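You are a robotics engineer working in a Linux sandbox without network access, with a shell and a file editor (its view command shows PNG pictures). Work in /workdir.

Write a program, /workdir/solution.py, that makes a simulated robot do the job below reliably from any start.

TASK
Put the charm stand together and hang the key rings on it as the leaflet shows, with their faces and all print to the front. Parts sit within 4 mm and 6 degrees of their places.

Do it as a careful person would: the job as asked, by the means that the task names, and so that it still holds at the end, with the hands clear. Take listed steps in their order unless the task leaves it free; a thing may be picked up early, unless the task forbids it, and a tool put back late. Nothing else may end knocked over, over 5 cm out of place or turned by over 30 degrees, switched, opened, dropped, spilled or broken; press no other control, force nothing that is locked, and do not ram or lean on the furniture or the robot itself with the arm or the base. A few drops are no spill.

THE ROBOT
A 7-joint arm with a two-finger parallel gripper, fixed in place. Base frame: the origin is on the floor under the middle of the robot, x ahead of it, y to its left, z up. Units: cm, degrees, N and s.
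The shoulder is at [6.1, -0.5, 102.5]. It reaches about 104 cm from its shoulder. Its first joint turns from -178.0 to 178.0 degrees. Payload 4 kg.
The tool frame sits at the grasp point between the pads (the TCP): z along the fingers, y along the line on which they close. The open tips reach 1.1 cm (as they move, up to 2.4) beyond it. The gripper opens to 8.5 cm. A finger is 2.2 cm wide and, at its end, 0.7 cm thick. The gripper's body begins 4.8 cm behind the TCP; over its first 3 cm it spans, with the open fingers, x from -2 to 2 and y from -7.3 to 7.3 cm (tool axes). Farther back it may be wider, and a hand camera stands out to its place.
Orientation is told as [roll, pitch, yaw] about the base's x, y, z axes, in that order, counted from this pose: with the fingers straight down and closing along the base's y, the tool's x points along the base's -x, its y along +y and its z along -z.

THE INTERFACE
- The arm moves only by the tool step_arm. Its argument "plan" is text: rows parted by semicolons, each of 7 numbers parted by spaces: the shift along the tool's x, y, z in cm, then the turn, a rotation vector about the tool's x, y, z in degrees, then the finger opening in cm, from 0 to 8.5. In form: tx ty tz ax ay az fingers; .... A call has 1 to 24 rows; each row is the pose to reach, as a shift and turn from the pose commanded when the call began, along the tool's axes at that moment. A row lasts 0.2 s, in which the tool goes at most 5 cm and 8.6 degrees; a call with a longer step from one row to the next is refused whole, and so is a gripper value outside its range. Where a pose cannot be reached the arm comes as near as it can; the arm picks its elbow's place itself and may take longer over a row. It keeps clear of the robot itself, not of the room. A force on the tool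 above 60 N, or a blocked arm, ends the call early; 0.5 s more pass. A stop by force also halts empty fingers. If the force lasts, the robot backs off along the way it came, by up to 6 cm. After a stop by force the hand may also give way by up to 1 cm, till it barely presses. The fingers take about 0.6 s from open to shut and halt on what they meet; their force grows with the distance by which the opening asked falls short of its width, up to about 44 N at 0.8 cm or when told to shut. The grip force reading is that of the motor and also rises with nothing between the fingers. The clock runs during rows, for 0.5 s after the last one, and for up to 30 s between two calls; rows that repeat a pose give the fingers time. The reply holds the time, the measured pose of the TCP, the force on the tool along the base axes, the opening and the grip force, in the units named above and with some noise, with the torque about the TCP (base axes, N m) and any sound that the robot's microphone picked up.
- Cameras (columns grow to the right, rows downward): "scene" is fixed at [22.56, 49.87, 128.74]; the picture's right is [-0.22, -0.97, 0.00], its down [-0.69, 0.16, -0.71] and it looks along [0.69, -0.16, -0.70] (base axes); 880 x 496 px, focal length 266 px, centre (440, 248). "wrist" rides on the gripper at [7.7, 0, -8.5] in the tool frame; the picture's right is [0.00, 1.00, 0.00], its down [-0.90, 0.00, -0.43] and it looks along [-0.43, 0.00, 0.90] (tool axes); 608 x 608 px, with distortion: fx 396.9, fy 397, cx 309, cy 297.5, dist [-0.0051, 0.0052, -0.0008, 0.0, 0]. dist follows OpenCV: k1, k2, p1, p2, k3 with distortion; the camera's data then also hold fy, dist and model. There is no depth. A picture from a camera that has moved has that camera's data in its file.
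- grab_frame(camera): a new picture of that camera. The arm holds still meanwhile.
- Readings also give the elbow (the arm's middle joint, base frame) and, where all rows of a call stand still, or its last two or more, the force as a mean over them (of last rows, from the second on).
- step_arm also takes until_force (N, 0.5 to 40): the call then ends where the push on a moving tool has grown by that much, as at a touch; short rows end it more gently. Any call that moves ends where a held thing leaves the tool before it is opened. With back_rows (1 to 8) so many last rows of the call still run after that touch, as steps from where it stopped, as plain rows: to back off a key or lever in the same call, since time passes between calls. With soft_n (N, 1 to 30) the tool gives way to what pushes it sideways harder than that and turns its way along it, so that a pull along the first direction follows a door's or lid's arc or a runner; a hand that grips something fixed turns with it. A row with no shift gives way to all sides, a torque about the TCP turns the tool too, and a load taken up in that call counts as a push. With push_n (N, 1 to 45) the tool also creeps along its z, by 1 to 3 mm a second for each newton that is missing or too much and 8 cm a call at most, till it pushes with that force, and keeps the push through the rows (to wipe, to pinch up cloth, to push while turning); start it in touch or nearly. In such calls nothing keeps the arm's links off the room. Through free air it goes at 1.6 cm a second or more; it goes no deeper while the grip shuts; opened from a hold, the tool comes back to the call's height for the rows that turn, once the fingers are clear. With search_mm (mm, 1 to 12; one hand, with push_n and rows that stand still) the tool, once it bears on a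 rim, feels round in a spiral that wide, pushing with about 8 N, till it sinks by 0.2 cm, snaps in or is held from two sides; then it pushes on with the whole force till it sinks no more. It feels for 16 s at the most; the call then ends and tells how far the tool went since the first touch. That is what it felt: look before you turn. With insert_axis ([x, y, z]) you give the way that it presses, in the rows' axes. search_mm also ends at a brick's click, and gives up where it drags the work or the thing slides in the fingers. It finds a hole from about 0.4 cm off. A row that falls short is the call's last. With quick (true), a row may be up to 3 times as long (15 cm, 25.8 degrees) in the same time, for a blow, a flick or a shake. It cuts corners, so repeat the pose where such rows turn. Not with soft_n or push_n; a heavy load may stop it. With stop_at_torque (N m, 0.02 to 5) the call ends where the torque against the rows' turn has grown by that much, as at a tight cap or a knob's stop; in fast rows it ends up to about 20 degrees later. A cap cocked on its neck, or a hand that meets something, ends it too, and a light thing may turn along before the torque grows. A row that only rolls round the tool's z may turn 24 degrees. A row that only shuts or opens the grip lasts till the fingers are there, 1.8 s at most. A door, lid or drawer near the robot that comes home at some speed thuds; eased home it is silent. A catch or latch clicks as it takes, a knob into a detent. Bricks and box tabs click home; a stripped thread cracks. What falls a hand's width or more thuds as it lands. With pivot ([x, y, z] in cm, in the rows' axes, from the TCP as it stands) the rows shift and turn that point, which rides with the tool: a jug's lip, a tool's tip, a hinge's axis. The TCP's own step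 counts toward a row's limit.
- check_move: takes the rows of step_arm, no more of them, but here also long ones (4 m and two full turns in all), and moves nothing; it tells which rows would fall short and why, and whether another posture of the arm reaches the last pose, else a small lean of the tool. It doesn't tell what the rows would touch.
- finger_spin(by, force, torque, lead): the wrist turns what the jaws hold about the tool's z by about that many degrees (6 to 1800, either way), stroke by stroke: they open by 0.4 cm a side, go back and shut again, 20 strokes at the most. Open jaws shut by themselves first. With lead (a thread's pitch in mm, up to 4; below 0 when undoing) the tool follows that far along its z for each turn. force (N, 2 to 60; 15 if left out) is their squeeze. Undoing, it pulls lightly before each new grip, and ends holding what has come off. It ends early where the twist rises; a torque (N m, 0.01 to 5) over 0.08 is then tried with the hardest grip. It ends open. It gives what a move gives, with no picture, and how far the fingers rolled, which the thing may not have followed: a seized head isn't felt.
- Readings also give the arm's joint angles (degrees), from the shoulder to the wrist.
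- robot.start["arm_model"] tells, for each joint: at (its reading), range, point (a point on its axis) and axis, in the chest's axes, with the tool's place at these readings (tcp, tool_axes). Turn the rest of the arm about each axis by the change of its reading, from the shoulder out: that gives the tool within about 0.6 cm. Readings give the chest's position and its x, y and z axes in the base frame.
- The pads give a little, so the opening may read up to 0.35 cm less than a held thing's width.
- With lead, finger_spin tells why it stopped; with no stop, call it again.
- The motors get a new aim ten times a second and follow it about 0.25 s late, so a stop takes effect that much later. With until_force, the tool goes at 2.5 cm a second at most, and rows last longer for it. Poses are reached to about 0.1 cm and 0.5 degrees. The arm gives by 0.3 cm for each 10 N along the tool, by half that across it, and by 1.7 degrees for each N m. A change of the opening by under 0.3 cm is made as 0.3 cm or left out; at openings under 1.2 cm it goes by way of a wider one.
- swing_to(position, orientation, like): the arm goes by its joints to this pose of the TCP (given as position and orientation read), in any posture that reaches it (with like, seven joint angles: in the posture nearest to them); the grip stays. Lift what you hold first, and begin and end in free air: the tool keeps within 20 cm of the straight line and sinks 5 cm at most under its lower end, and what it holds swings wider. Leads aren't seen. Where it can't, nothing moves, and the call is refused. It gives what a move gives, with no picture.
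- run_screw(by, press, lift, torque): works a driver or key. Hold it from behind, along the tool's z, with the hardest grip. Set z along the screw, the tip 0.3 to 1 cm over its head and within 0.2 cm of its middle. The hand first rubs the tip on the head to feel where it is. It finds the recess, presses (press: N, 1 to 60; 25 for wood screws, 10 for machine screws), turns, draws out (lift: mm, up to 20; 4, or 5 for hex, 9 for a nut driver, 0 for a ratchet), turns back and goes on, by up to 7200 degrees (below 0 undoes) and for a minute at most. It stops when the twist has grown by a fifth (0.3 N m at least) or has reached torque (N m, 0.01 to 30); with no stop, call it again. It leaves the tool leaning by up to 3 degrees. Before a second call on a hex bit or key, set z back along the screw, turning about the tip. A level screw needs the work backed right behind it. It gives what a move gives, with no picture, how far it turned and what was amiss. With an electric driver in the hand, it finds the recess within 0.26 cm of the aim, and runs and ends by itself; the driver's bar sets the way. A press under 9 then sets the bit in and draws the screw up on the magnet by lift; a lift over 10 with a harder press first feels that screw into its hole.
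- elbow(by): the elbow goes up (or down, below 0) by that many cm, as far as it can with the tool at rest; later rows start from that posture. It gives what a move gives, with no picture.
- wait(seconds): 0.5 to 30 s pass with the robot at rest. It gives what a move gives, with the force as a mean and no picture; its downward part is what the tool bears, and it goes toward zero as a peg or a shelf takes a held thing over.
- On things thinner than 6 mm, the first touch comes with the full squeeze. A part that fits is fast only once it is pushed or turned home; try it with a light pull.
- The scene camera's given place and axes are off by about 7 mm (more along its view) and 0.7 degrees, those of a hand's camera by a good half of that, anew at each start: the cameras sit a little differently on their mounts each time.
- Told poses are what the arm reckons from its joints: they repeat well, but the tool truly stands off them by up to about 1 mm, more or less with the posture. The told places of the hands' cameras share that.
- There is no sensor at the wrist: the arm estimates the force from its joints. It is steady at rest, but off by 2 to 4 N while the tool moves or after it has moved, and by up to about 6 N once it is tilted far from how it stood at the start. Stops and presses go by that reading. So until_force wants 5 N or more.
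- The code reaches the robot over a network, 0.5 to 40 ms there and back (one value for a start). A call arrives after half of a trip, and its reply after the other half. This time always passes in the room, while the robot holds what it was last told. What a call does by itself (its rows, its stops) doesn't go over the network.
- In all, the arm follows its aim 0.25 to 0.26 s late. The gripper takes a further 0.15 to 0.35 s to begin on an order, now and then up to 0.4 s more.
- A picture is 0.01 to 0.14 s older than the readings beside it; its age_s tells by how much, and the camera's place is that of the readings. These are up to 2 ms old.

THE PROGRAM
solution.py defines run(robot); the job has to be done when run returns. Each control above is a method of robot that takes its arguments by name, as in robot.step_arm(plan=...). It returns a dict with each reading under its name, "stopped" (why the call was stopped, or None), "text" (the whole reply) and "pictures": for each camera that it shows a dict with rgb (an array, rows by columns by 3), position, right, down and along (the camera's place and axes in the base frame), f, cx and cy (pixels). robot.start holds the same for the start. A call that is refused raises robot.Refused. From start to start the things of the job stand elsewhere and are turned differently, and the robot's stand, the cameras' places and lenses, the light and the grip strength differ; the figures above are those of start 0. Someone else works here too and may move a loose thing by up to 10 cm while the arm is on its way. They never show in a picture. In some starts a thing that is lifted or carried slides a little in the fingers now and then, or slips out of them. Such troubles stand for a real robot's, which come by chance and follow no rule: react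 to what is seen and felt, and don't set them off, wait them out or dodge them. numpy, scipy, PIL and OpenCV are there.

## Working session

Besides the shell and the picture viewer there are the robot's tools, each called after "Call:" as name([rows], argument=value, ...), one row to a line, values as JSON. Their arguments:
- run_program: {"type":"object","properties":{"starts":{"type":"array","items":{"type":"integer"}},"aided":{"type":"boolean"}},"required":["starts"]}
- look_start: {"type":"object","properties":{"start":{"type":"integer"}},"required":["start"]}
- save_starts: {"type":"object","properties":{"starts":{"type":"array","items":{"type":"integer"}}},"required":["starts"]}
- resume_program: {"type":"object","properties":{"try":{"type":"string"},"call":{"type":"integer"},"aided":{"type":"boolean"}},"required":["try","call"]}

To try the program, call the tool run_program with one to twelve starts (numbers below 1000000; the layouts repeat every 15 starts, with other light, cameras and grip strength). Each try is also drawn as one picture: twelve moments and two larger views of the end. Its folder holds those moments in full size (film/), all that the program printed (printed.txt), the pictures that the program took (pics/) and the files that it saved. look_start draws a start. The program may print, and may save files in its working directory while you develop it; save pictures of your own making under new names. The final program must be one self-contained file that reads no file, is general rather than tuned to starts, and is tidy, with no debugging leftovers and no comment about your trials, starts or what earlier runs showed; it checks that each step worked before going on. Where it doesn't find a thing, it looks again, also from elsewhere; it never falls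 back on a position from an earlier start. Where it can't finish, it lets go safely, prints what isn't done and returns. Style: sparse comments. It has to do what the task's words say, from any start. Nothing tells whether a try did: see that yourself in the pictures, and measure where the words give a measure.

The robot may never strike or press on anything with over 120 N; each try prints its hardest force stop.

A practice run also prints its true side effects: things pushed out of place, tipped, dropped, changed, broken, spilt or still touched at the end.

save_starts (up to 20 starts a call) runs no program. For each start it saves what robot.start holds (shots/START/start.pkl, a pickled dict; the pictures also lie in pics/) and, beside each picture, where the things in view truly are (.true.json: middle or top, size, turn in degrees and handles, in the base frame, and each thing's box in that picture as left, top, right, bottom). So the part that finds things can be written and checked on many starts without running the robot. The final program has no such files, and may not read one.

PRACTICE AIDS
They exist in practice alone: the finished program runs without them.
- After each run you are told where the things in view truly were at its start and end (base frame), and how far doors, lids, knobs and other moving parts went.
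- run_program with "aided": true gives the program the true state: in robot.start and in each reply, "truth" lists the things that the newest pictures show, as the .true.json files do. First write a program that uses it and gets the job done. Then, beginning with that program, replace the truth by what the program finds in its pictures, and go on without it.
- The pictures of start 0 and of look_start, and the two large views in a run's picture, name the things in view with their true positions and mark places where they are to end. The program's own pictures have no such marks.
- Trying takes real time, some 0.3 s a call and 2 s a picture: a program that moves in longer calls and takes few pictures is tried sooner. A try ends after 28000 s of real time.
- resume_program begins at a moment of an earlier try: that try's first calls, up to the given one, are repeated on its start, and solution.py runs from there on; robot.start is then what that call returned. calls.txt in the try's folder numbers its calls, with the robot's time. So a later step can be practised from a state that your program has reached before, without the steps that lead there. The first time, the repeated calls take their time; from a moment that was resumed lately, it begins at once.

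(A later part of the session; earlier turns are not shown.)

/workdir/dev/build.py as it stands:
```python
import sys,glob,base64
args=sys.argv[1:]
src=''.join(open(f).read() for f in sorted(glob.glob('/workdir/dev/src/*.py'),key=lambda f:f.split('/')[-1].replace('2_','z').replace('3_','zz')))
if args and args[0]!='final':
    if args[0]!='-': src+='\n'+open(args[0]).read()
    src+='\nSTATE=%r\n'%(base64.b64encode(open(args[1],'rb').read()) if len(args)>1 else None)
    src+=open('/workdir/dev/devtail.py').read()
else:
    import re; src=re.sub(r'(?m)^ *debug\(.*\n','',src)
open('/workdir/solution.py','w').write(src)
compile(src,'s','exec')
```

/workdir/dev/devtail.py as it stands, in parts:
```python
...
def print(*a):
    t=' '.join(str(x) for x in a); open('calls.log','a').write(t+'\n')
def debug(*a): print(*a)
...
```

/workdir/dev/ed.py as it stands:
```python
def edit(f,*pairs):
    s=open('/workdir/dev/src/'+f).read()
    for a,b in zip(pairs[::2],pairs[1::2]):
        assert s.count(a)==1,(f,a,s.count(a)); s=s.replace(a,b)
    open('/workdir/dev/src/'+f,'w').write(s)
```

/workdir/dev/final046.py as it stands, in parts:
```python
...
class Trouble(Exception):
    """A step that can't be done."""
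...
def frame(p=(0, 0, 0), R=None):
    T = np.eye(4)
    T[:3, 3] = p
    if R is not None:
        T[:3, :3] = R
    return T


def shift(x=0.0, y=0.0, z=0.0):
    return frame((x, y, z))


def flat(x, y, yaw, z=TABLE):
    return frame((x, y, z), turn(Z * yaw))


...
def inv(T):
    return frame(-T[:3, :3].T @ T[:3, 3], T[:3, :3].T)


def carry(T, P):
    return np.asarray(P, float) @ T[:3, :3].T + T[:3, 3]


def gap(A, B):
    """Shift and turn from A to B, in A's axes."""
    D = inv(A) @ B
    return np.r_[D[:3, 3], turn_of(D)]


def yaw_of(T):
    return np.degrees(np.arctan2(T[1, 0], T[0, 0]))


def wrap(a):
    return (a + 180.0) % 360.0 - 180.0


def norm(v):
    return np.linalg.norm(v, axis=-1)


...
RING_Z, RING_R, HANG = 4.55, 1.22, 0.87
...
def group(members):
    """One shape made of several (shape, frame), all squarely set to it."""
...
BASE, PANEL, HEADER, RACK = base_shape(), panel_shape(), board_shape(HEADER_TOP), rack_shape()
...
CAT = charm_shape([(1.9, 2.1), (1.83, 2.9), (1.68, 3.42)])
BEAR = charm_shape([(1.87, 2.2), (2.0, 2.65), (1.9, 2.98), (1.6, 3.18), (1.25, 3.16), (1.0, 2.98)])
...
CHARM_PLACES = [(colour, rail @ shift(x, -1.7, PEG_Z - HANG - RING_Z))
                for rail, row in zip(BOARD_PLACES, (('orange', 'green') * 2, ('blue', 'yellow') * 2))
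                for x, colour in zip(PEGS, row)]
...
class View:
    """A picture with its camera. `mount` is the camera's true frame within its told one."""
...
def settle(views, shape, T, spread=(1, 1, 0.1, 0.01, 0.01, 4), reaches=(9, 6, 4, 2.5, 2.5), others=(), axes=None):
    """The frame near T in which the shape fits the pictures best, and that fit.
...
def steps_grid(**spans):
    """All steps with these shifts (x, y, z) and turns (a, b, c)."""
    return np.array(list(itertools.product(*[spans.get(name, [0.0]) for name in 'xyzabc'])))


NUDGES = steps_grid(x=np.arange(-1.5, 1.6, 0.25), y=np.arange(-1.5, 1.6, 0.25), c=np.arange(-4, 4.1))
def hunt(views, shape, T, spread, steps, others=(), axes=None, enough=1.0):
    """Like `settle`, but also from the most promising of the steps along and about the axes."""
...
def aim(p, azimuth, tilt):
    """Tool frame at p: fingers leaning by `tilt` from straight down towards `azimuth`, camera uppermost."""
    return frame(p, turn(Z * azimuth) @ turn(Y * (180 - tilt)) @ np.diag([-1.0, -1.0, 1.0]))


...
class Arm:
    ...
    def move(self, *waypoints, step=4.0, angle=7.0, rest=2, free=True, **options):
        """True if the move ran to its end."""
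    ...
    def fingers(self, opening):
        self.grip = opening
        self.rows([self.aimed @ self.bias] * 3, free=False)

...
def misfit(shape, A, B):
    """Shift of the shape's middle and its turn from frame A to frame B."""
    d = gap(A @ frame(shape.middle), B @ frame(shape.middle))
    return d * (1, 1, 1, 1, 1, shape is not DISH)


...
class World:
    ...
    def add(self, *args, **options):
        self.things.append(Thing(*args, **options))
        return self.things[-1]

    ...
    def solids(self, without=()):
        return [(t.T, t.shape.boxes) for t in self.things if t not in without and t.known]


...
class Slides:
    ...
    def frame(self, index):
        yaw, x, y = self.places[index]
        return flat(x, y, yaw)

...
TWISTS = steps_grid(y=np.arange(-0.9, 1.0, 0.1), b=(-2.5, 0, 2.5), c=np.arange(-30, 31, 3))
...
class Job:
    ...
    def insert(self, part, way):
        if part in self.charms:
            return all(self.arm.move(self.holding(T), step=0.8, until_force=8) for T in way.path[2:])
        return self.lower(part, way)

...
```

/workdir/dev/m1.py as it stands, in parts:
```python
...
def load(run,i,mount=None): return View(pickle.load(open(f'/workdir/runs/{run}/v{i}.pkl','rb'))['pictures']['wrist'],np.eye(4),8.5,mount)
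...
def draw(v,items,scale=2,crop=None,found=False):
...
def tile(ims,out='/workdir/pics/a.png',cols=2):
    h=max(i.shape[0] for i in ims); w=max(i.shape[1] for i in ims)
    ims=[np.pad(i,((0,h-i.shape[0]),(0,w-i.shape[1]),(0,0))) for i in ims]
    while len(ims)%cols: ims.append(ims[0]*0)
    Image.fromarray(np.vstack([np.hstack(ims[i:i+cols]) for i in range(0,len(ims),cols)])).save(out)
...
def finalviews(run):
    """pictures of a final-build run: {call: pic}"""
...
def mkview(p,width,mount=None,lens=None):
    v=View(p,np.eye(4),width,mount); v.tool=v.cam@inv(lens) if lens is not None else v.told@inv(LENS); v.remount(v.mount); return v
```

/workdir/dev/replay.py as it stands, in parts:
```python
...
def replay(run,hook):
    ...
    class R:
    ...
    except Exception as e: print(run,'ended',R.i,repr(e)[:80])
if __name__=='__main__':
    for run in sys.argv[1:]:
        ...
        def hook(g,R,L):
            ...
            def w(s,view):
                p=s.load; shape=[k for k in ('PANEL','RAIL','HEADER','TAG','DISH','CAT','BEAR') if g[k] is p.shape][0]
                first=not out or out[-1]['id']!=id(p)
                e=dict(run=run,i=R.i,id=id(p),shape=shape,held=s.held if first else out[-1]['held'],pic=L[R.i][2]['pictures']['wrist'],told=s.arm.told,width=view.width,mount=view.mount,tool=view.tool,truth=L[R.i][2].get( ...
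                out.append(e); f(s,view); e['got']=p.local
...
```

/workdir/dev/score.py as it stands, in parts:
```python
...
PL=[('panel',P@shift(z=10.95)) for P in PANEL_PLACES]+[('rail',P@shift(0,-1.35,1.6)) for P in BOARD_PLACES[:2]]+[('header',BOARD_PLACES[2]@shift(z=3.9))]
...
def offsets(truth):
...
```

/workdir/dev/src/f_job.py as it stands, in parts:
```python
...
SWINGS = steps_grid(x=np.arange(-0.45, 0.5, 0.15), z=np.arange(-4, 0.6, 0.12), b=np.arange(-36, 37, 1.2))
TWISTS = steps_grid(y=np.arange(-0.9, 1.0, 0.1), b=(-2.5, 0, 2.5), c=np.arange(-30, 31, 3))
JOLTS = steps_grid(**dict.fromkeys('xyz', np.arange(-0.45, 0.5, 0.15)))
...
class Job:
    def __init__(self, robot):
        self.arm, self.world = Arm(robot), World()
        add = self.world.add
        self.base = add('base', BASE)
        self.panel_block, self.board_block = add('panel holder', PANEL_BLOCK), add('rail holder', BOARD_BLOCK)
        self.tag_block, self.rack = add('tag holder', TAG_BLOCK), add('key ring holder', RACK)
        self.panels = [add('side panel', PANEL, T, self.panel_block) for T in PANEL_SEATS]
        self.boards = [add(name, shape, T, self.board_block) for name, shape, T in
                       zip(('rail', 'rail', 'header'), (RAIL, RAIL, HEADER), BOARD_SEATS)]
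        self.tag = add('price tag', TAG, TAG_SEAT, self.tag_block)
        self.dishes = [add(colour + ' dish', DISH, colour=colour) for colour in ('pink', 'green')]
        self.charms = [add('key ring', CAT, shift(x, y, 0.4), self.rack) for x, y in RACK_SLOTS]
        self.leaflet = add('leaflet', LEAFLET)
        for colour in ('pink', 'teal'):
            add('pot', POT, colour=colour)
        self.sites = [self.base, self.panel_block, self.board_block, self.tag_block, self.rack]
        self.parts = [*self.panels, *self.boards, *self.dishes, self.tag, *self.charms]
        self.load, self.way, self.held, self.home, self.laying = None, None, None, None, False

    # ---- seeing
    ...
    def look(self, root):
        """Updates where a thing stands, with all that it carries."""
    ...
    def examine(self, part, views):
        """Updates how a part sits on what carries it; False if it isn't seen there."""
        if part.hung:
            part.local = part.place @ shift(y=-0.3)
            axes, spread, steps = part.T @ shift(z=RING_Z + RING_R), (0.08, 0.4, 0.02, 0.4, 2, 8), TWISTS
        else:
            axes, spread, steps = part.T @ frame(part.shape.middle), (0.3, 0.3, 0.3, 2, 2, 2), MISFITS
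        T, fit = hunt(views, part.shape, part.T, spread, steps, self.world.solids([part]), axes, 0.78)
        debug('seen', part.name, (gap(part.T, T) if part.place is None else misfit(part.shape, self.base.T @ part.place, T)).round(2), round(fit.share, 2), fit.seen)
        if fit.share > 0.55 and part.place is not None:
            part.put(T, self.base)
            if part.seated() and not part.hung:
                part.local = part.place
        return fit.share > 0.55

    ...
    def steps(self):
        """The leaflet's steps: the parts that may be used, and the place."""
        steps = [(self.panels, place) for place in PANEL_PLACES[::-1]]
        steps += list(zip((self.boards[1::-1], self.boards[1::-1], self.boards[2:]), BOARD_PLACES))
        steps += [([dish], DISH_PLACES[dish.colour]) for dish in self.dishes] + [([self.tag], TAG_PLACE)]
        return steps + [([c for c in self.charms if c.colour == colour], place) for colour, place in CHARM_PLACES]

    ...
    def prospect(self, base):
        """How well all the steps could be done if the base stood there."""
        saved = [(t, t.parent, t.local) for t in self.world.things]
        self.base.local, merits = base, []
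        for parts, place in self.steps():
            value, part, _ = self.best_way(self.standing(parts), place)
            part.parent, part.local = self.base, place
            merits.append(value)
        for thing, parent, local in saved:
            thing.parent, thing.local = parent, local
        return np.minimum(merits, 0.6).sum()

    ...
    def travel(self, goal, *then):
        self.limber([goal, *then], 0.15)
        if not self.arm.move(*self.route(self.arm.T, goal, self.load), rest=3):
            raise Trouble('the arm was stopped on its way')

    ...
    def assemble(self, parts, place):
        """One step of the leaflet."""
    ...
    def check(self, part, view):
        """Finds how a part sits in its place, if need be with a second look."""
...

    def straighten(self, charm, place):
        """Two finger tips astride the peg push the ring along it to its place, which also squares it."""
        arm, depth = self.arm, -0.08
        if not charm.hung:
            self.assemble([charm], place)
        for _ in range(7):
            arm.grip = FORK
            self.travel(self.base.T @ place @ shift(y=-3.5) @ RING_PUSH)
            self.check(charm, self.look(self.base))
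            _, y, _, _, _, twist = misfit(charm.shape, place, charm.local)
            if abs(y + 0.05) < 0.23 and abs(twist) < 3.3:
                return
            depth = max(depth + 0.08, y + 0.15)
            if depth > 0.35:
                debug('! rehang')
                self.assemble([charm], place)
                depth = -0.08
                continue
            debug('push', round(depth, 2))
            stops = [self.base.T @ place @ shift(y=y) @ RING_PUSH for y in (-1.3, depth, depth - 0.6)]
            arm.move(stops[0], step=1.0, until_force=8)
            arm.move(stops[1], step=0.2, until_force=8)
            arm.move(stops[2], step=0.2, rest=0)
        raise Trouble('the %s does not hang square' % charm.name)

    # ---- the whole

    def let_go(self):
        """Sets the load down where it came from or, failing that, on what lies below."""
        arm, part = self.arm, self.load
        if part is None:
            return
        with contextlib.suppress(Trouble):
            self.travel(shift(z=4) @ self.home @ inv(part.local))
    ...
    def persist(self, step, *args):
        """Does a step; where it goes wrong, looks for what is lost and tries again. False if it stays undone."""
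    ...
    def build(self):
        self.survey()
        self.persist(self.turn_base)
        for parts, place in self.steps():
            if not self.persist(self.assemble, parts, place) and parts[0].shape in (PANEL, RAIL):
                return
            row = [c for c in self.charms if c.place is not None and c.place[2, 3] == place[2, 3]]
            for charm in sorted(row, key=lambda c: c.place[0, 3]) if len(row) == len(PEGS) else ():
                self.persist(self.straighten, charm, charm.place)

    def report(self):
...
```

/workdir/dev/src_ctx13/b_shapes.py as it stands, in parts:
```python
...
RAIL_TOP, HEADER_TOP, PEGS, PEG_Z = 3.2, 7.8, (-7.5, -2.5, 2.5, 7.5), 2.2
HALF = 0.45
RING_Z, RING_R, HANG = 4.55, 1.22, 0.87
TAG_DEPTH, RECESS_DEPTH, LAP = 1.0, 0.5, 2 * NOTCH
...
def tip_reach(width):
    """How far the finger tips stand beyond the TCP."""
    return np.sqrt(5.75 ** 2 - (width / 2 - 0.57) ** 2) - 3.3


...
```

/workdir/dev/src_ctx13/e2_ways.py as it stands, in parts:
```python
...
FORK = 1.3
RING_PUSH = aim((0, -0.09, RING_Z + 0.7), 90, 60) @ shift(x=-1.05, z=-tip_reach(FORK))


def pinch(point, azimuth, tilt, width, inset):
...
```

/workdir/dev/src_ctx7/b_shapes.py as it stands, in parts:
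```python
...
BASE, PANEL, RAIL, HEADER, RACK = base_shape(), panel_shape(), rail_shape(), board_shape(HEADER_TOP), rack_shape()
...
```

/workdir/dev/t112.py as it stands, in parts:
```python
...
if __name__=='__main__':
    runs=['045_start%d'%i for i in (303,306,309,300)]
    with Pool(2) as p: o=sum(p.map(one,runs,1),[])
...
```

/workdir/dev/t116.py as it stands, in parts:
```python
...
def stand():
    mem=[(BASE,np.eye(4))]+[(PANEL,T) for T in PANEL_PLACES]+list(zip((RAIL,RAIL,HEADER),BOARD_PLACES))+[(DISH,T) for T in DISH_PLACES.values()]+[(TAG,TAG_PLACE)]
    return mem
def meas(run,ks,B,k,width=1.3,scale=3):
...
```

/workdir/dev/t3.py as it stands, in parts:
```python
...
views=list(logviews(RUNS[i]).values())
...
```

View /workdir/pics/a.png

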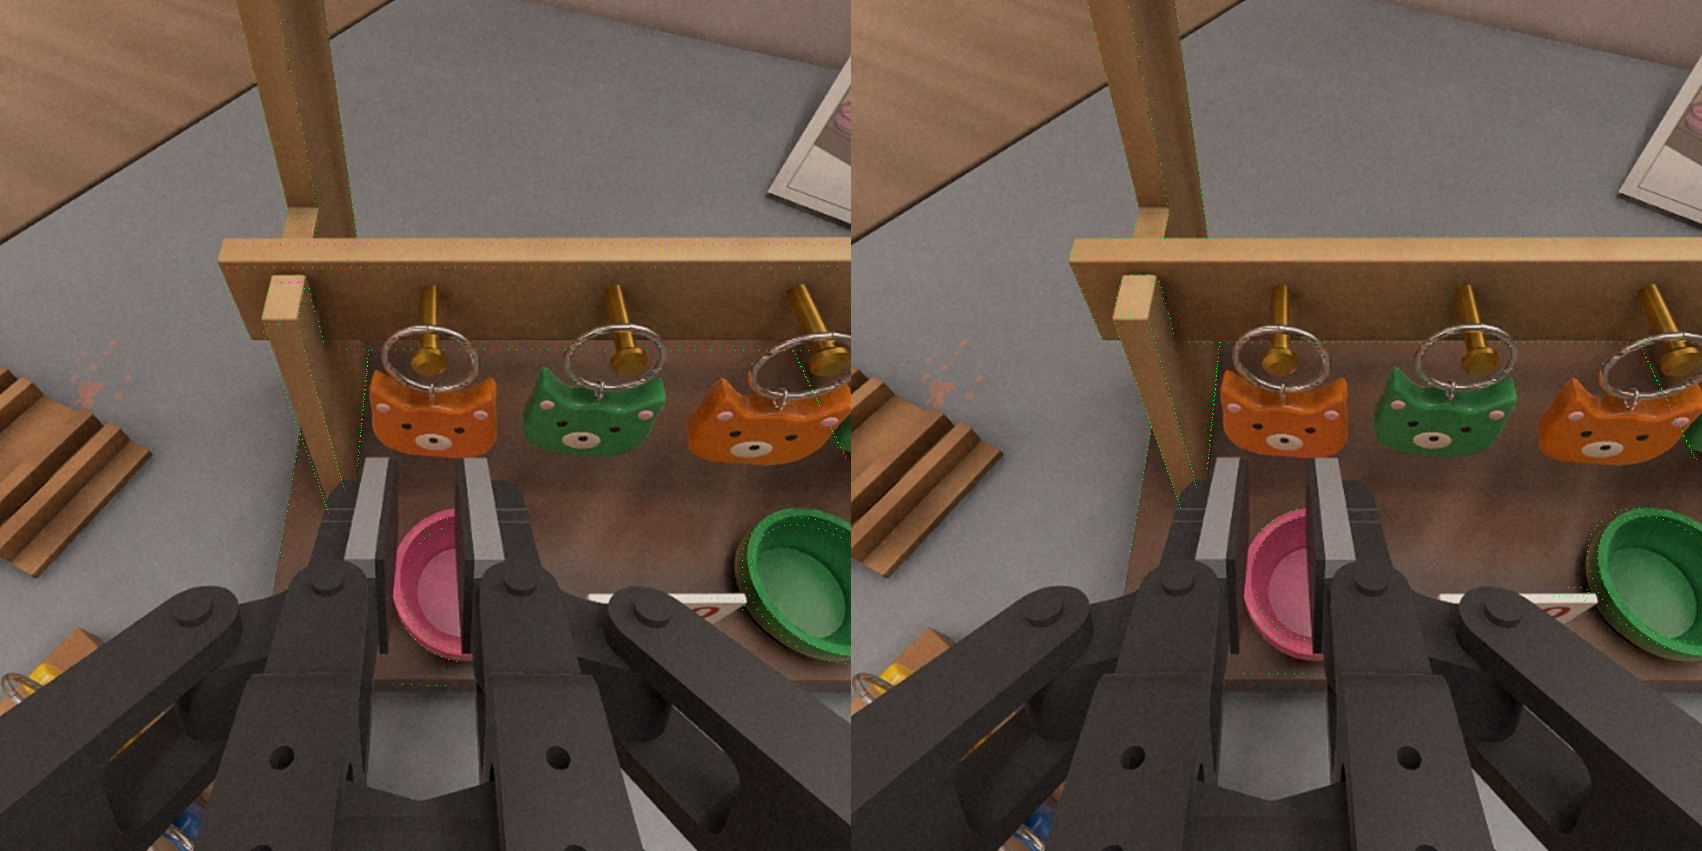

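```bash
cd /workdir/dev && cat > t118.py <<'E'
from t116 import *
run='046_start200'; P=finalviews(run); mount,lens=pickle.load(open(f'/workdir/dev/data/{run}_cal.pkl','rb'))
mem=stand(); W=group(mem); B=flat(63.6,38.7,-14); ims=[]
ks=sorted(P)
for c in [275,278,284,290,293,297,360,366,369,375,378,384,457,459,468,477,486]:
    if c not in P: continue
    v=mkview(P[c],1.3 if c not in (275,293,297) else 4.5,mount,lens); s=''
    for dy in (0.2,0.5):
      for sp in ((0.7,0.7,0.1,0.1,0.1,2),(0.7,0.7,0.5,1,1,2)):
        T,fit=settle([v],W,B@shift(y=dy),sp,(8,6,4,2.5,2.5),(),B)
        s+=' | %s %.2f'%(' '.join('%5.2f'%x for x in gap(B,T)[:4]),fit.share)
    print(c,s)
    if c==278: ims.append(draw(v,[(W,T)],1.6))
tile(ims,cols=1)
E
python3 t118.py
```

```text
275  | -0.13  0.09 -0.13  0.22 0.75 | -0.14  0.10 -0.16  0.25 0.75 | -0.12  0.10 -0.15  0.23 0.74 | -0.14  0.10 -0.07 -0.36 0.59
278  | -0.08  0.37  0.11  0.02 0.71 | -0.07  0.52  0.34  1.95 0.65 | -0.11  0.42  0.06 -0.01 0.69 | -0.07  0.53  0.34  1.96 0.67
284  | -0.10  0.41  0.04 -0.00 0.75 | -0.06  0.50  0.31  1.79 0.70 | -0.16  0.57 -0.10 -0.01 0.70 | -0.17  0.64 -0.04  0.75 0.75
290  | -0.07  0.42  0.06 -0.01 0.70 | -0.03  0.52  0.34  1.89 0.67 | -0.14  0.57 -0.08 -0.00 0.74 | -0.14  0.65  0.00  0.86 0.74
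293  | -0.19  0.30 -0.03  0.22 0.76 | -0.21  0.31 -0.04  0.28 0.75 | -0.22  0.34 -0.08  0.19 0.76 | -0.25  0.34 -0.06  0.35 0.77
297  | -0.20  0.30 -0.02  0.23 0.79 | -0.24  0.31 -0.04  0.30 0.76 | -0.20  0.30 -0.03  0.23 0.79 | -0.24  0.31 -0.04  0.30 0.76
360  | -0.07  0.31  0.09  0.09 0.64 |  0.01  0.41  0.23  1.37 0.66 | -0.08  0.31  0.09  0.10 0.64 |  0.01  0.41  0.23  1.37 0.66
366  | -0.08  0.31  0.09  0.09 0.68 | -0.00  0.43  0.22  1.30 0.67 | -0.08  0.31  0.09  0.09 0.68 | -0.00  0.43  0.23  1.30 0.66
369  | -0.04  0.22  0.15  0.27 0.71 | -0.10  0.36  0.26  1.41 0.70 | -0.04  0.22  0.15  0.27 0.71 | -0.10  0.36  0.26  1.41 0.70
375  | -0.04  0.21  0.10  0.26 0.71 | -0.11  0.34  0.21  1.40 0.67 | -0.04  0.21  0.10  0.26 0.71 | -0.11  0.34  0.21  1.40 0.67
378  | -0.02  0.17  0.08  0.04 0.71 | -0.06  0.29  0.37  2.12 0.73 |  0.05  0.35 -0.08  0.03 0.67 | -0.00  0.68  0.08  2.27 0.73
384  | -0.01  0.17  0.08  0.03 0.71 | -0.05  0.28  0.33  1.83 0.70 |  0.06  0.36 -0.07  0.04 0.67 |  0.01  0.66  0.08  2.10 0.72
459  | -0.04  0.32  0.09  0.20 0.75 | -0.05  0.34  0.09  0.30 0.75 | -0.04  0.32  0.09  0.20 0.75 | -0.05  0.34  0.09  0.30 0.76
468  | -0.04  0.23  0.12  0.13 0.80 | -0.04  0.25  0.12  0.24 0.79 | -0.04  0.23  0.12  0.13 0.80 | -0.04  0.25  0.12  0.24 0.78
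477  | -0.02  0.16  0.11  0.16 0.73 | -0.02  0.17  0.11  0.22 0.74 | -0.02  0.16  0.11  0.16 0.74 | -0.02  0.17  0.11  0.22 0.73
486  | -0.02  0.10  0.10  0.24 0.77 | -0.02  0.13  0.10  0.35 0.78 | -0.02  0.10  0.10  0.24 0.76 | -0.02  0.13  0.10  0.34 0.78
```

```bash
cd /workdir/dev && cat > t119.py <<'E'
import sys; sys.argv=['x','none']
exec(open('/workdir/dev/score.py').read().split("if __name__")[0])
A=[]
for d in sorted(glob.glob('/workdir/runs/04[15]*')+glob.glob('/workdir/runs/03[5-9]*')):
    try: L=pickle.load(open(d+'/log.pkl','rb'))
    except Exception: continue
    sc=[i for i,(n,k,r) in enumerate(L) if n=='grab_frame' and k['camera']=='scene']
    if not sc or not L[sc[-1]][2].get('truth'): continue
    try: o=offsets(L[sc[-1]][2]['truth'])
    except Exception: continue
    A.append([e if e is not None and norm(e[:3])<1 else np.full(5,np.nan) for n,e in o])
A=np.array(A); print(len(A))
for k,(n,P) in enumerate(PL): print('%-12s'%n,np.nanmean(A[:,k],0).round(2),np.nanstd(A[:,k],0).round(2),np.nanmin(A[:,k,1]).round(2),np.nanmax(A[:,k,1]).round(2),np.isfinite(A[:,k,0]).sum())
E
python3 t119.py 2>&1 | tail -20
```

```text
50
panel        [ 0.01  0.02 -0.05  0.01  0.  ] [0.04 0.05 0.   0.14 0.  ] -0.1 0.14 48
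panel        [ 0.02  0.02 -0.05  0.03  0.  ] [0.04 0.05 0.01 0.22 0.  ] -0.07 0.14 50
rail         [ 0.    0.06 -0.02  0.01  1.62] [0.04 0.04 0.04 0.14 0.78] -0.01 0.15 48
rail         [ 0.    0.07 -0.03  0.01  1.77] [0.04 0.05 0.03 0.15 0.63] -0.01 0.15 44
header       [0.01 0.02 0.06 0.04 0.  ] [0.04 0.05 0.   0.17 0.  ] -0.09 0.14 43
pink clay    [-0.06  0.08  0.01  0.    0.49] [0.07 0.06 0.02 0.   0.71] -0.08 0.23 39
green clay   [0.06 0.06 0.01 0.   0.21] [0.06 0.05 0.02 0.   0.52] -0.06 0.18 39
price tag    [0.01 0.03 0.   0.03 0.  ] [0.06 0.04 0.   0.4  0.  ] -0.05 0.12 38
orange cat   [ 0.01  0.   -0.05 -0.82  1.44] [0.07 0.1  0.   1.17 0.63] -0.23 0.23 39
green cat    [-0.   -0.   -0.05 -1.    1.51] [0.07 0.09 0.   1.29 0.64] -0.25 0.16 39
orange cat   [ 0.02  0.02 -0.05 -0.31  1.64] [0.08 0.06 0.   1.3  0.53] -0.1 0.2 39
green cat    [ 0.01 -0.01 -0.05  0.03  1.51] [0.08 0.09 0.   1.1  0.67] -0.19 0.19 39
blue bear    [-0.03 -0.01 -0.05 -1.38  1.64] [0.08 0.06 0.   1.39 0.62] -0.12 0.09 39
yellow bear  [-0.03  0.05 -0.05 -1.59  1.68] [0.08 0.09 0.   1.37 0.59] -0.14 0.31 31
blue bear    [-0.    0.04 -0.05 -0.36  1.59] [0.07 0.08 0.   1.26 0.59] -0.18 0.19 39
yellow bear  [-0.05  0.05 -0.05 -0.09  1.78] [0.09 0.09 0.   1.42 0.42] -0.1 0.18 9
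```

```bash
cd /workdir/dev && cat > t120.py <<'E'
from t116 import *
ims=meas('046_start207',[466,469,475,478,484,493],flat(62.4,41.1,-14),5)
tile(ims,cols=3)
E
python3 t120.py | cut -c1-200
```

```text
466 base [ 0.22 -0.07 -0.08  0.07  0.16  0.39] 0.73 charm [-0.08 -0.26 -0.    0.22 -1.85 -1.89] 0.68 0.44 full [-0.08 -0.26 -0.    0.22 -1.85 -1.89] 0.68 0.44 tool [ 0.05 -5.    0.01 -0.17  0.21 -0.08
469 base [ 0.23 -0.02 -0.06 -0.04  0.17  0.45] 0.72 charm [-0.12 -0.32  0.01  0.25 -1.19 -1.19] 0.71 0.49 full [-0.12 -0.32  0.01  0.25 -1.19 -1.19] 0.71 0.49 tool [-0.06  0.01 -0.09 -0.21  0.32 -0.04
475 base [ 0.23 -0.04 -0.09 -0.06  0.16  0.48] 0.72 charm [-0.08 -0.2   0.01  0.24 -1.9  -1.  ] 0.7 0.49 full [-0.08 -0.2   0.01  0.24 -1.9  -1.  ] 0.7 0.49 tool [ 0.    0.04 -0.02 -0.06  0.02  0.17]
478 base [ 0.25 -0.03 -0.11 -0.05 -0.03  0.31] 0.74 charm [ 0.01 -0.22  0.    0.56 -2.17 -3.31] 0.65 0.45 full [ 0.01 -0.22  0.    0.56 -2.17 -3.31] 0.65 0.45 tool [ 0.03  5.08 -0.05  0.18  0.01  0.25
484 base [ 0.28 -0.03 -0.11 -0.09 -0.04  0.29] 0.73 charm [-0.02 -0.36 -0.01  0.6   0.89 -7.81] 0.84 0.58 full [-0.02 -0.36 -0.01  0.67  1.05 -7.83] 0.84 0.6 tool [ 0.02  5.01 -0.07  0.2   0.05  0.24]
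493 base [ 0.29 -0.04 -0.11  0.08 -0.14  0.24] 0.73 charm [-0.   -0.32 -0.    0.43  0.99 -7.75] 0.83 0.55 full [-0.01 -0.32 -0.    0.47  1.04 -7.77] 0.81 0.55 tool [-0.02 10.03 -0.04 -0.13  0.34  0.22
```

View /workdir/pics/a.png

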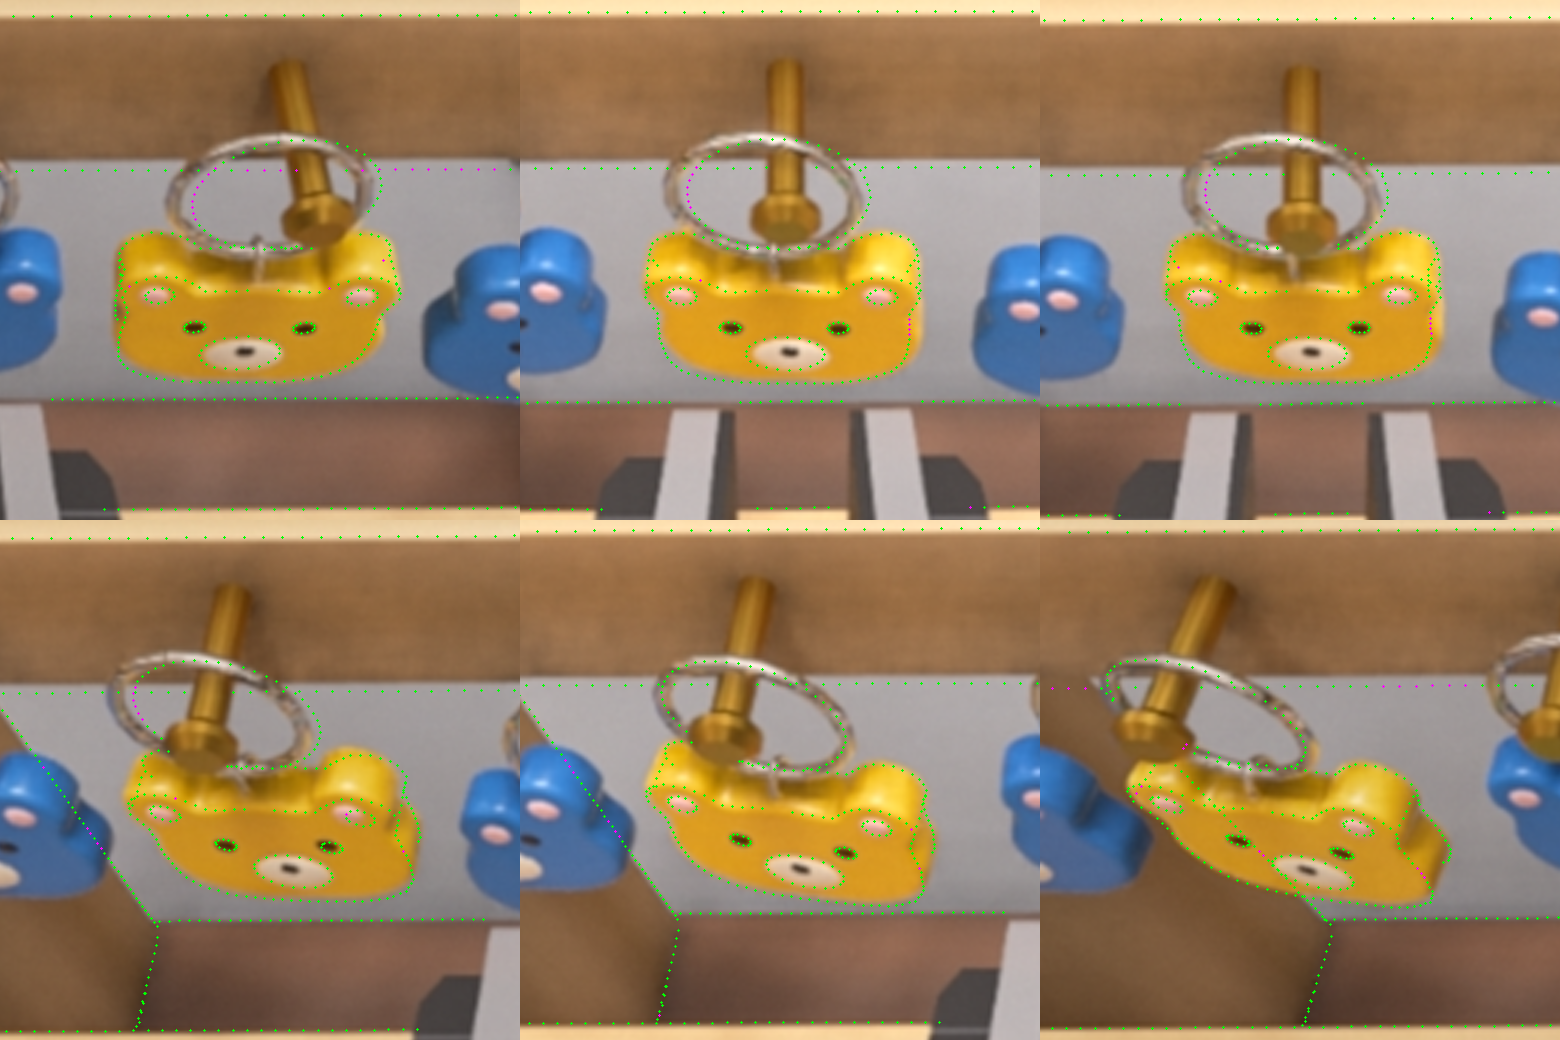

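```bash
cd /workdir
cat > dev/t121.py <<'E'
import sys; sys.path.insert(0,'/workdir/dev')
from replay import replay
import pickle, numpy as np
from multiprocessing import Pool
def one(run):
    out=[]
    def hook(g,R,L):
        f=g['Job'].examine
        def w(s,part,views):
            if part.hung:
                v=views[0]
                out.append(dict(run=run,i=R.i,cat=part.shape is g['CAT'],base=s.base.T,place=part.place,pic=L[R.i][2]['pictures']['wrist'],tool=v.tool,width=v.width,mount=v.mount,others=s.world.solids([part]),truth=L[R.i][2].get('truth'),name=part.name))
            return f(s,part,views)
        g['Job'].examine=w
    replay(run,hook); pickle.dump(out,open(f'/workdir/dev/data/{run}_hung.pkl','wb')); return len(out)
if __name__=='__main__':
    runs=['045_start%d'%i for i in (301,302,304,305,306,308,309,311)]
    with Pool(2) as p: print(p.map(one,runs,1))
E
time OMP_NUM_THREADS=1 OPENBLAS_NUM_THREADS=1 python3 dev/t121.py
```

```text
[26, 23, 24, 24, 24, 24, 26, 29]
real	6m32.813s
user	12m35.287s
sys	0m4.759s
```

```bash
cd /workdir/dev && cat > t122.py <<'E'
from t116 import *
D=sum([pickle.load(open(f,'rb')) for f in sorted(glob.glob('/workdir/dev/data/045*_hung.pkl'))],[])
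items=[]
for e in D:
    v=View(e['pic'],e['tool'],e['width'],e['mount']); items.append((e['run'][-3:],e['i'],v,CAT if e['cat'] else BEAR,e['base']@e['place'],e['others'],e['width']<2,e['truth'],e['name'],e['base']))
run='046_start207'; P=finalviews(run); mount,lens=pickle.load(open(f'/workdir/dev/data/{run}_cal.pkl','rb')); mem=stand(); W=group(mem); B=flat(62.4,41.1,-14)
for c in (469,475,478,484):
    v=mkview(P[c],1.3,mount,lens); T,fit=hunt([v],W,B,(0.7,0.7,0.1,0.1,0.1,2),NUDGES,(),frame(B[:3,3]),0.58)
    items.append(('207',c,v,BEAR,T@CHARM_PLACES[5][1],[(T@U,s.boxes) for s,U in mem],True,None,'',T))
TW2=steps_grid(y=np.arange(-0.9,1.0,0.1),b=np.arange(-7.5,8,2.5),c=np.arange(-30,31,3))
R=[]
for run,i,v,S,place,others,close,tr,name,base in items:
    U0=place@shift(y=-0.3)
    U,f=hunt([v],S,U0,(0.08,0.4,0.02,0.4,2,8),TWISTS,others,U0@shift(z=RING_Z+RING_R),0.78)
    U2,f2=hunt([v],S,U0,(0.1,0.4,0.03,0.4,5,8),TW2,others,U0@shift(z=1.7),0.82)
    t=[np.nan]*3
    if tr:
        c=[t for t in tr if name.split()[0] in t['name'] and 'key' in t['name'] and norm(np.array(t['centre'])-carry(place,Z*2.9))<1.5]
        if c: t=[wrap(c[0]['yaw']-yaw_of(base)),c[0]['tilt'],carry(inv(place),c[0]['centre'])[1]]
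    R.append([int(run),i,close,*misfit(S,place,U)[[0,1,4,5]],f.share,*misfit(S,place,U2)[[0,1,4,5]],f2.share,*t])
R=np.array(R); pickle.dump(R,open('data/t122.pkl','wb'))
np.set_printoptions(precision=2)
c=R[R[:,2]==1]; print(len(c)); print(c[np.argsort(-abs(c[:,10]))][:22])
for nm,s in (('close',c),('after',R[R[:,2]==0])):
    s=s[np.isfinite(s[:,13])]
    print(nm,len(s),'share',np.percentile(s[:,7],[0,5,50]),np.percentile(s[:,12],[0,5,50]),'twist err',np.percentile(s[:,6]-s[:,13],[0,5,50,95,100]),np.percentile(s[:,11]-s[:,13],[0,5,50,95,100]),'y err',np.percentile(s[:,4]-s[:,15],[0,5,50,95,100]),np.percentile(s[:,9]-s[:,15],[0,5,50,95,100]))
E
time python3 t122.py
```

```text
140
[[207.   475.     1.    -0.08  -0.2   -1.9   -1.     0.7   -0.14  -0.19  -7.01  -4.52   0.86    nan    nan    nan]
 [207.   469.     1.    -0.12  -0.32  -1.19  -1.19   0.71  -0.18  -0.31  -6.72  -4.87   0.86    nan    nan    nan]
 [207.   478.     1.     0.01  -0.22  -2.17  -3.31   0.65  -0.12  -0.19  -6.29  -4.5    0.89    nan    nan    nan]
 [301.   418.     1.     0.06  -0.89  -2.51   1.5    0.93   0.06  -0.89  -3.35   0.76   0.93    nan    nan    nan]
 [302.   389.     1.    -0.02  -0.62  -2.83   2.64   0.91  -0.02  -0.61  -3.33   2.28   0.91    nan    nan    nan]
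 [302.   269.     1.    -0.11  -0.44   2.7   -4.24   0.87  -0.1   -0.43   2.88  -4.11   0.87  -3.96   2.    -0.46]
 [301.   272.     1.    -0.15  -0.5    2.59  -2.14   0.85  -0.15  -0.49   2.78  -1.86   0.85  -3.1    2.    -0.33]
 [306.   313.     1.     0.14  -0.08  -2.32   0.4    0.84   0.14  -0.08  -2.77  -0.52   0.83   0.35   2.     0.01]
 [308.   417.     1.    -0.04  -0.39   2.54   0.73   0.87  -0.04  -0.39   2.73   0.85   0.87    nan    nan    nan]
 [304.   387.     1.    -0.1   -0.4    2.37  -0.86   0.87  -0.09  -0.39   2.68  -0.55   0.87  -1.03   2.    -0.36]
 [306.   432.     1.    -0.06  -0.59   2.61   0.1    0.86  -0.06  -0.58   2.67   0.08   0.87   0.14   2.    -0.46]
 [301.   263.     1.     0.04  -0.49  -2.31  -0.42   0.9    0.03  -0.48  -2.64  -0.63   0.91  -0.18   2.    -0.31]
 [302.   380.     1.    -0.07  -0.51   2.62  -0.88   0.87  -0.06  -0.5    2.63  -0.91   0.87  -0.86   2.    -0.49]
 [311.   436.     1.     0.06  -0.16  -2.24  -4.14   0.86   0.06  -0.15  -2.61  -4.55   0.87  -4.83   3.    -0.1 ]
 [301.   385.     1.    -0.12  -0.38   2.6   -1.2    0.84  -0.12  -0.38   2.6   -1.18   0.84  -1.96   2.    -0.24]
 [306.   438.     1.    -0.08  -0.11   2.32   2.14   0.82  -0.07  -0.09   2.56   2.56   0.81   2.16   2.     0.05]
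 [305.   279.     1.     0.05  -0.48  -2.6   -5.87   0.83   0.04  -0.48  -2.53  -6.07   0.88  -5.81   2.    -0.42]
 [305.   396.     1.     0.05  -0.12  -2.32  -3.46   0.85   0.05  -0.11  -2.51  -3.56   0.86  -3.74   3.    -0.1 ]
 [304.   303.     1.    -0.12   0.02   2.54  -0.75   0.89  -0.12   0.03   2.48  -0.82   0.89  -0.24   3.     0.06]
 [308.   408.     1.    -0.08  -0.42   2.37  -1.3    0.86  -0.08  -0.41   2.48  -1.22   0.86  -1.55   2.    -0.32]
 [302.   284.     1.    -0.06  -0.1    2.26   2.25   0.85  -0.06  -0.09   2.47   2.26   0.85   2.18   2.    -0.07]
 [309.   300.     1.    -0.09   0.06   2.47  -0.16   0.9   -0.09   0.06   2.46   0.02   0.88  -0.23   2.     0.04]]
close 119 share [0.81 0.82 0.88] [0.8  0.82 0.88] twist err [-0.97 -0.51  0.07  1.03  1.88] [-0.98 -0.64  0.09  1.01  1.44] y err [-0.18 -0.16 -0.05  0.04  0.06] [-0.17 -0.16 -0.04  0.04  0.06]
after 56 share [0.8  0.82 0.89] [0.8  0.82 0.88] twist err [-0.66 -0.59 -0.03  0.53  0.83] [-1.25 -0.61  0.01  0.71  0.93] y err [-0.13 -0.1   0.    0.08  0.12] [-0.14 -0.1   0.01  0.08  0.12]
real	1m30.207s
user	1m27.676s
sys	0m3.221s
```

```bash
cd /workdir/dev && grep -n "def tip_reach" -A8 src/b_shapes.py; cat go.sh; cat x9.py 2>/dev/null | head -60; python3 - <<'E'
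from ed import edit
s=open('/workdir/dev/src/f_job.py').read()
a=s.index('    def straighten(self'); b=s.index('    # ---- the whole')
edit('f_job.py', s[a:b],
'''    def push_ring(self, place, depth):
        """Two finger tips astride the peg push the ring along it, which also squares it."""
        stops = [self.base.T @ place @ shift(y=y) @ RING_PUSH for y in (-1.3, depth, depth - 0.6)]
        self.arm.move(stops[0], step=1.0, until_force=8)
        self.arm.move(stops[1], step=0.2, until_force=8)
        self.arm.move(stops[2], step=0.2, rest=0)

    def draw_ring(self, place, depth):
        """Takes the ring by its sides, which centres it on the peg, and draws it to the front."""
        arm = self.arm
        before, at, lifted, drawn, clear = (self.base.T @ place @ shift(y=y, z=z) @ RING_PINCH for y, z in
                                            ((-1.8, 0), (min(depth, 0.7), 0), (depth, 0.08), (-0.5, 0.08), (-1.8, 0)))
        arm.grip = RING_WIDTH + 1.3
        if arm.move(before, step=1.0, until_force=8) and arm.move(at, step=0.4, until_force=8):
            arm.fingers(RING_WIDTH - 0.2)
            arm.move(lifted, drawn, step=0.2, until_force=8)
            arm.fingers(RING_WIDTH + 1.3)
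        arm.move(clear, step=0.6, rest=0)

    def straighten(self, charm, place):
        """Brings a key ring to its place along the peg, square and upright."""
        depth = -0.15
        if not charm.hung:
            self.assemble([charm], place)
        for _ in range(10):
            self.arm.grip = FORK
            self.travel(self.base.T @ place @ shift(y=-3.5) @ RING_PUSH)
            self.check(charm, self.look(self.base))
            _, y, _, _, roll, twist = misfit(charm.shape, place, charm.local)
            if -0.25 < y < 0.18 and abs(twist) < 3.3 and abs(roll) < 4:
                return
            self.stirred = True
            if y > 0.12 or abs(roll) > 4:
                debug('! draw')
                self.draw_ring(place, y)
                depth = -0.3
            else:
                depth = max(depth + 0.1, y - 0.05)
                debug('push', round(depth, 2))
                self.push_ring(place, depth)
        raise Trouble('the %s does not hang square' % charm.name)

    def tidy(self, places):
        """Goes over the key rings that hang in these places till none needs a touch, as one may stir the next."""
        charms = [(charm, place) for place in places for charm in self.charms if charm.place is place]
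        for _ in range(4):
            self.stirred = False
            charms = [(charm, place) for charm, place in charms if self.persist(self.straighten, charm, place)]
            if not self.stirred:
                return

''',
'''            row = [c for c in self.charms if c.place is not None and c.place[2, 3] == place[2, 3]]
            for charm in sorted(row, key=lambda c: c.place[0, 3]) if len(row) == len(PEGS) else ():
                self.persist(self.straighten, charm, charm.place)
''',
'''        self.tidy([place for _, place in CHARM_PLACES])
''',
"""self.home, self.laying = None, None, None, None, False
""","""self.home = None, None, None, None
        self.laying, self.stirred = False, False
""",
"b=(-2.5, 0, 2.5), c=np.arange(-30, 31, 3))","b=np.arange(-7.5, 8, 2.5), c=np.arange(-30, 31, 3))",
"""            axes, spread, steps = part.T @ shift(z=RING_Z + RING_R), (0.08, 0.4, 0.02, 0.4, 2, 8), TWISTS
""","""            axes, spread, steps = part.T @ shift(z=CHARM_WEIGHT_Z), (0.1, 0.4, 0.03, 0.4, 5, 8), TWISTS
""",
"self.world.solids([part]), axes, 0.78)","self.world.solids([part]), axes, 0.8)")
edit('b_shapes.py',"RING_Z, RING_R, HANG = 4.55, 1.22, 0.87","RING_Z, RING_R, RING_WIDTH, HANG, CHARM_WEIGHT_Z = 4.55, 1.22, 2.62, 0.87, 1.7")
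edit('e2_ways.py',"""z=-tip_reach(FORK))
""","""z=-tip_reach(FORK))
RING_PINCH = aim((0, 0.5, RING_Z + 0.4), 90, 60) @ shift(x=-1.05, z=-tip_reach(RING_WIDTH))
""")
E
```

```text
150:def tip_reach(width):
151-    """How far the finger tips stand beyond the TCP."""
152-    return np.sqrt(5.75 ** 2 - (width / 2 - 0.57) ** 2) - 3.3
153-
154-
155-def finger_balls(width):
156-    h, e = width / 2, tip_reach(width)
157-    a = 0.8 * (1 - width / 8.5)
158-    inner, outer = (h + 0.75, e - 4.45), (h + 2.45, e - 5.1)
#!/bin/bash
# go.sh 'DROPS expr' LAST 'ROWS'
cd /workdir; (cat dev/x11.py; echo "DROPS=lambda rng: $1"; echo "LAST=${2:-99}"; echo "ROWS=${3:-(5,17)}") > /tmp/x.py; python3 dev/build.py /tmp/x.py
def spots(j,p):
    out=[]
    for az,tilt,d in itertools.product(range(-45,46,15),(-5,10,25,40),(32,26)):
        T=aim((0,0,0),bearing(p)+az,tilt+25); eye=p-d*carry(T,LENS[:3,:3]@(0,-.2,.98))
        T=aim_eye(eye,bearing(p)+az,tilt+25)
        if reach_margin(T)>1 and clearance(j.world.solids(),hand_balls(8.5),[T])[0]>3:
            P=p+np.array([(x,y,1) for x in(-5,0,5) for y in(-5,0,5)])
            seen=1-np.any([blocked(eye,P,U,b) for U,b in j.world.solids()],0).mean()
            out.append([seen-abs(az)/500-tilt/300,(eye-p)/d,T])
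    ch=[]
    for _ in range(3):
        ch.append(max(out,key=lambda o:o[0]+min([.5]+[norm(o[1]-c[1]) for c in ch])))
    return [c[2] for c in ch]

class Skip(Exception): pass
def dropped(j,part):
    j.load=None; j.arm.span=0; p=carry(part.T,part.shape.middle)*(1,1,0)+Z*(TABLE+1); part.local=None; part.lost=False
    j.arm.fingers(8.5); j.arm.move(j.arm.T@shift(z=-6),shift(z=8)@j.arm.T@shift(z=-6))
    for T in sorted(spots(j,p),key=lambda T:bearing(T[:3,3])): 
        try: j.limber([T]); j.travel(T); j.arm.picture()
        except Trouble: print('! spot')
    j.extra=(j.world.things.index(part),p); save(j,f'd{j.k}'); raise Skip()
Job.dropped=dropped
def run(robot):
    j=Job(robot)
    try:
        j.survey(); j.persist(j.turn_base)
        for j.k,(parts,place) in enumerate(j.steps()):
            try: j.persist(j.assemble,[p for p in parts if p.known],place)
            except Skip:
                if j.k<4: return
            if j.k in (11,15):
                for c in sorted([c for c in j.charms if c.hung and (c.shape is CAT)==(j.k==11)],key=lambda c:c.place[0,3]): j.persist(j.straighten,c)
        j.arm.grip=8.5; j.rise(); print('DONE')
    except Trouble as e:
        print('TROUBLE end',e)
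    finally: save(j,'end'); robot.grab_frame(camera='scene')
```

```bash
cd /workdir/dev && cat x11.py; python3 - <<'E'
from ed import edit
edit('f_job.py',
'''        for parts, place in self.steps():
            if not self.persist(self.assemble, parts, place) and parts[0].shape in (PANEL, RAIL):
                return
        self.tidy([place for _, place in CHARM_PLACES])
''',
'''        pegs = []
        for parts, place in self.steps():
            if not self.persist(self.assemble, parts, place) and parts[0].shape in (PANEL, RAIL):
                return
            if parts[0] in self.charms:
                pegs.append(place)
                if len(pegs) % len(PEGS) == 0:
                    self.tidy(pegs)
''')
E
```

```text
# DEV: whole job with injected drops. DROPS(n) -> steps to drop at, LAST = last step
def inject(j,which,rows):
    rng=np.random.default_rng(int(abs(LOG.start['pictures']['scene']['position'][0]*1000))); st=dict(load=None,left=None,done=set()); which=which(rng)
    class R:
        def __getattr__(s,n): return getattr(LOG,n)
        def step_arm(s,plan,**o):
            if j.load is not st['load']:
                st['load']=j.load; st['left']=None
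                if j.load is not None and j.k not in st['done'] and j.k in which: st['done'].add(j.k); st['left']=int(rng.integers(*rows))
            R_=plan.split('; ')
            if st['left'] is not None:
                if st['left']<len(R_):
                    k=min(st['left'],19); st['left']=None; w='%.2f'%min(8.5,j.arm.span+1.0)
                    R_=R_[:k]+[' '.join(r.split()[:6]+[w]) for r in (R_[k:]+R_[-1:]*4)[:4]]
                    LOG.step_arm(plan='; '.join(R_)); print('! INJECT',j.load.name)
                    return LOG.step_arm(plan='0 0 0 0 0 0 0')
                st['left']-=len(R_)
            return LOG.step_arm(plan=plan,**o)
    j.arm.robot=R()
class End(BaseException): pass
_init,_persist,_locate=Job.__init__,Job.persist,Job.locate
def init(j,robot):
    global J; _init(j,robot); J=j; j.k=-1; j.n=0; inject(j,DROPS,ROWS)
def persist(j,step,*args):
    if step.__name__=='assemble':
        j.k+=1
        if j.k>LAST: raise End()
    return _persist(j,step,*args)
def locate(j,part):
    _locate(j,part); j.extra=(j.world.things.index(part),part.T[:3,3]); save(j,'L%d'%j.n); j.n+=1
Job.__init__,Job.persist,Job.locate=init,persist,locate
_job=run
def run(robot):
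    import traceback
    try: _job(robot); print('DONE')
    except End: J.rise(); print('DONE')
    except Exception: print('! CRASH',traceback.format_exc()[-900:])
    finally: save(J,'end'); robot.grab_frame(camera='scene')
```

```bash
cd /workdir && cat > dev/x12.py <<'E'
# DEV: faulty first pushes (too deep) and rings set off-centre, to exercise draw_ring
_push,_draw=Job.push_ring,Job.draw_ring
_seen=set(); _rng=np.random.default_rng(int(_tm0))
def push_ring(j,place,depth):
    if id(place) not in _seen:
        _seen.add(id(place)); u=_rng.random()
        if u<0.45: depth=_rng.uniform(0.35,0.95); print('! INJECT deep',round(depth,2))
        elif u<0.8:
            x=_rng.choice([-1,1])*_rng.uniform(0.25,0.45); print('! INJECT side',round(x,2))
            _push(j,place,0); j.arm.move(j.base.T@place@shift(y=-2.5)@RING_PUSH,step=1)
            return _draw(j,place@shift(x=x),0)
    _push(j,place,depth)
Job.push_ring=push_ring
E
(cat dev/x11.py; echo "import time; _tm0=time.time()*1000"; cat dev/x12.py; echo "DROPS=lambda rng: ()"; echo "LAST=99"; echo "ROWS=(5,17)") > /tmp/x.py; python3 dev/build.py /tmp/x.py
```

```text
(no output)
```

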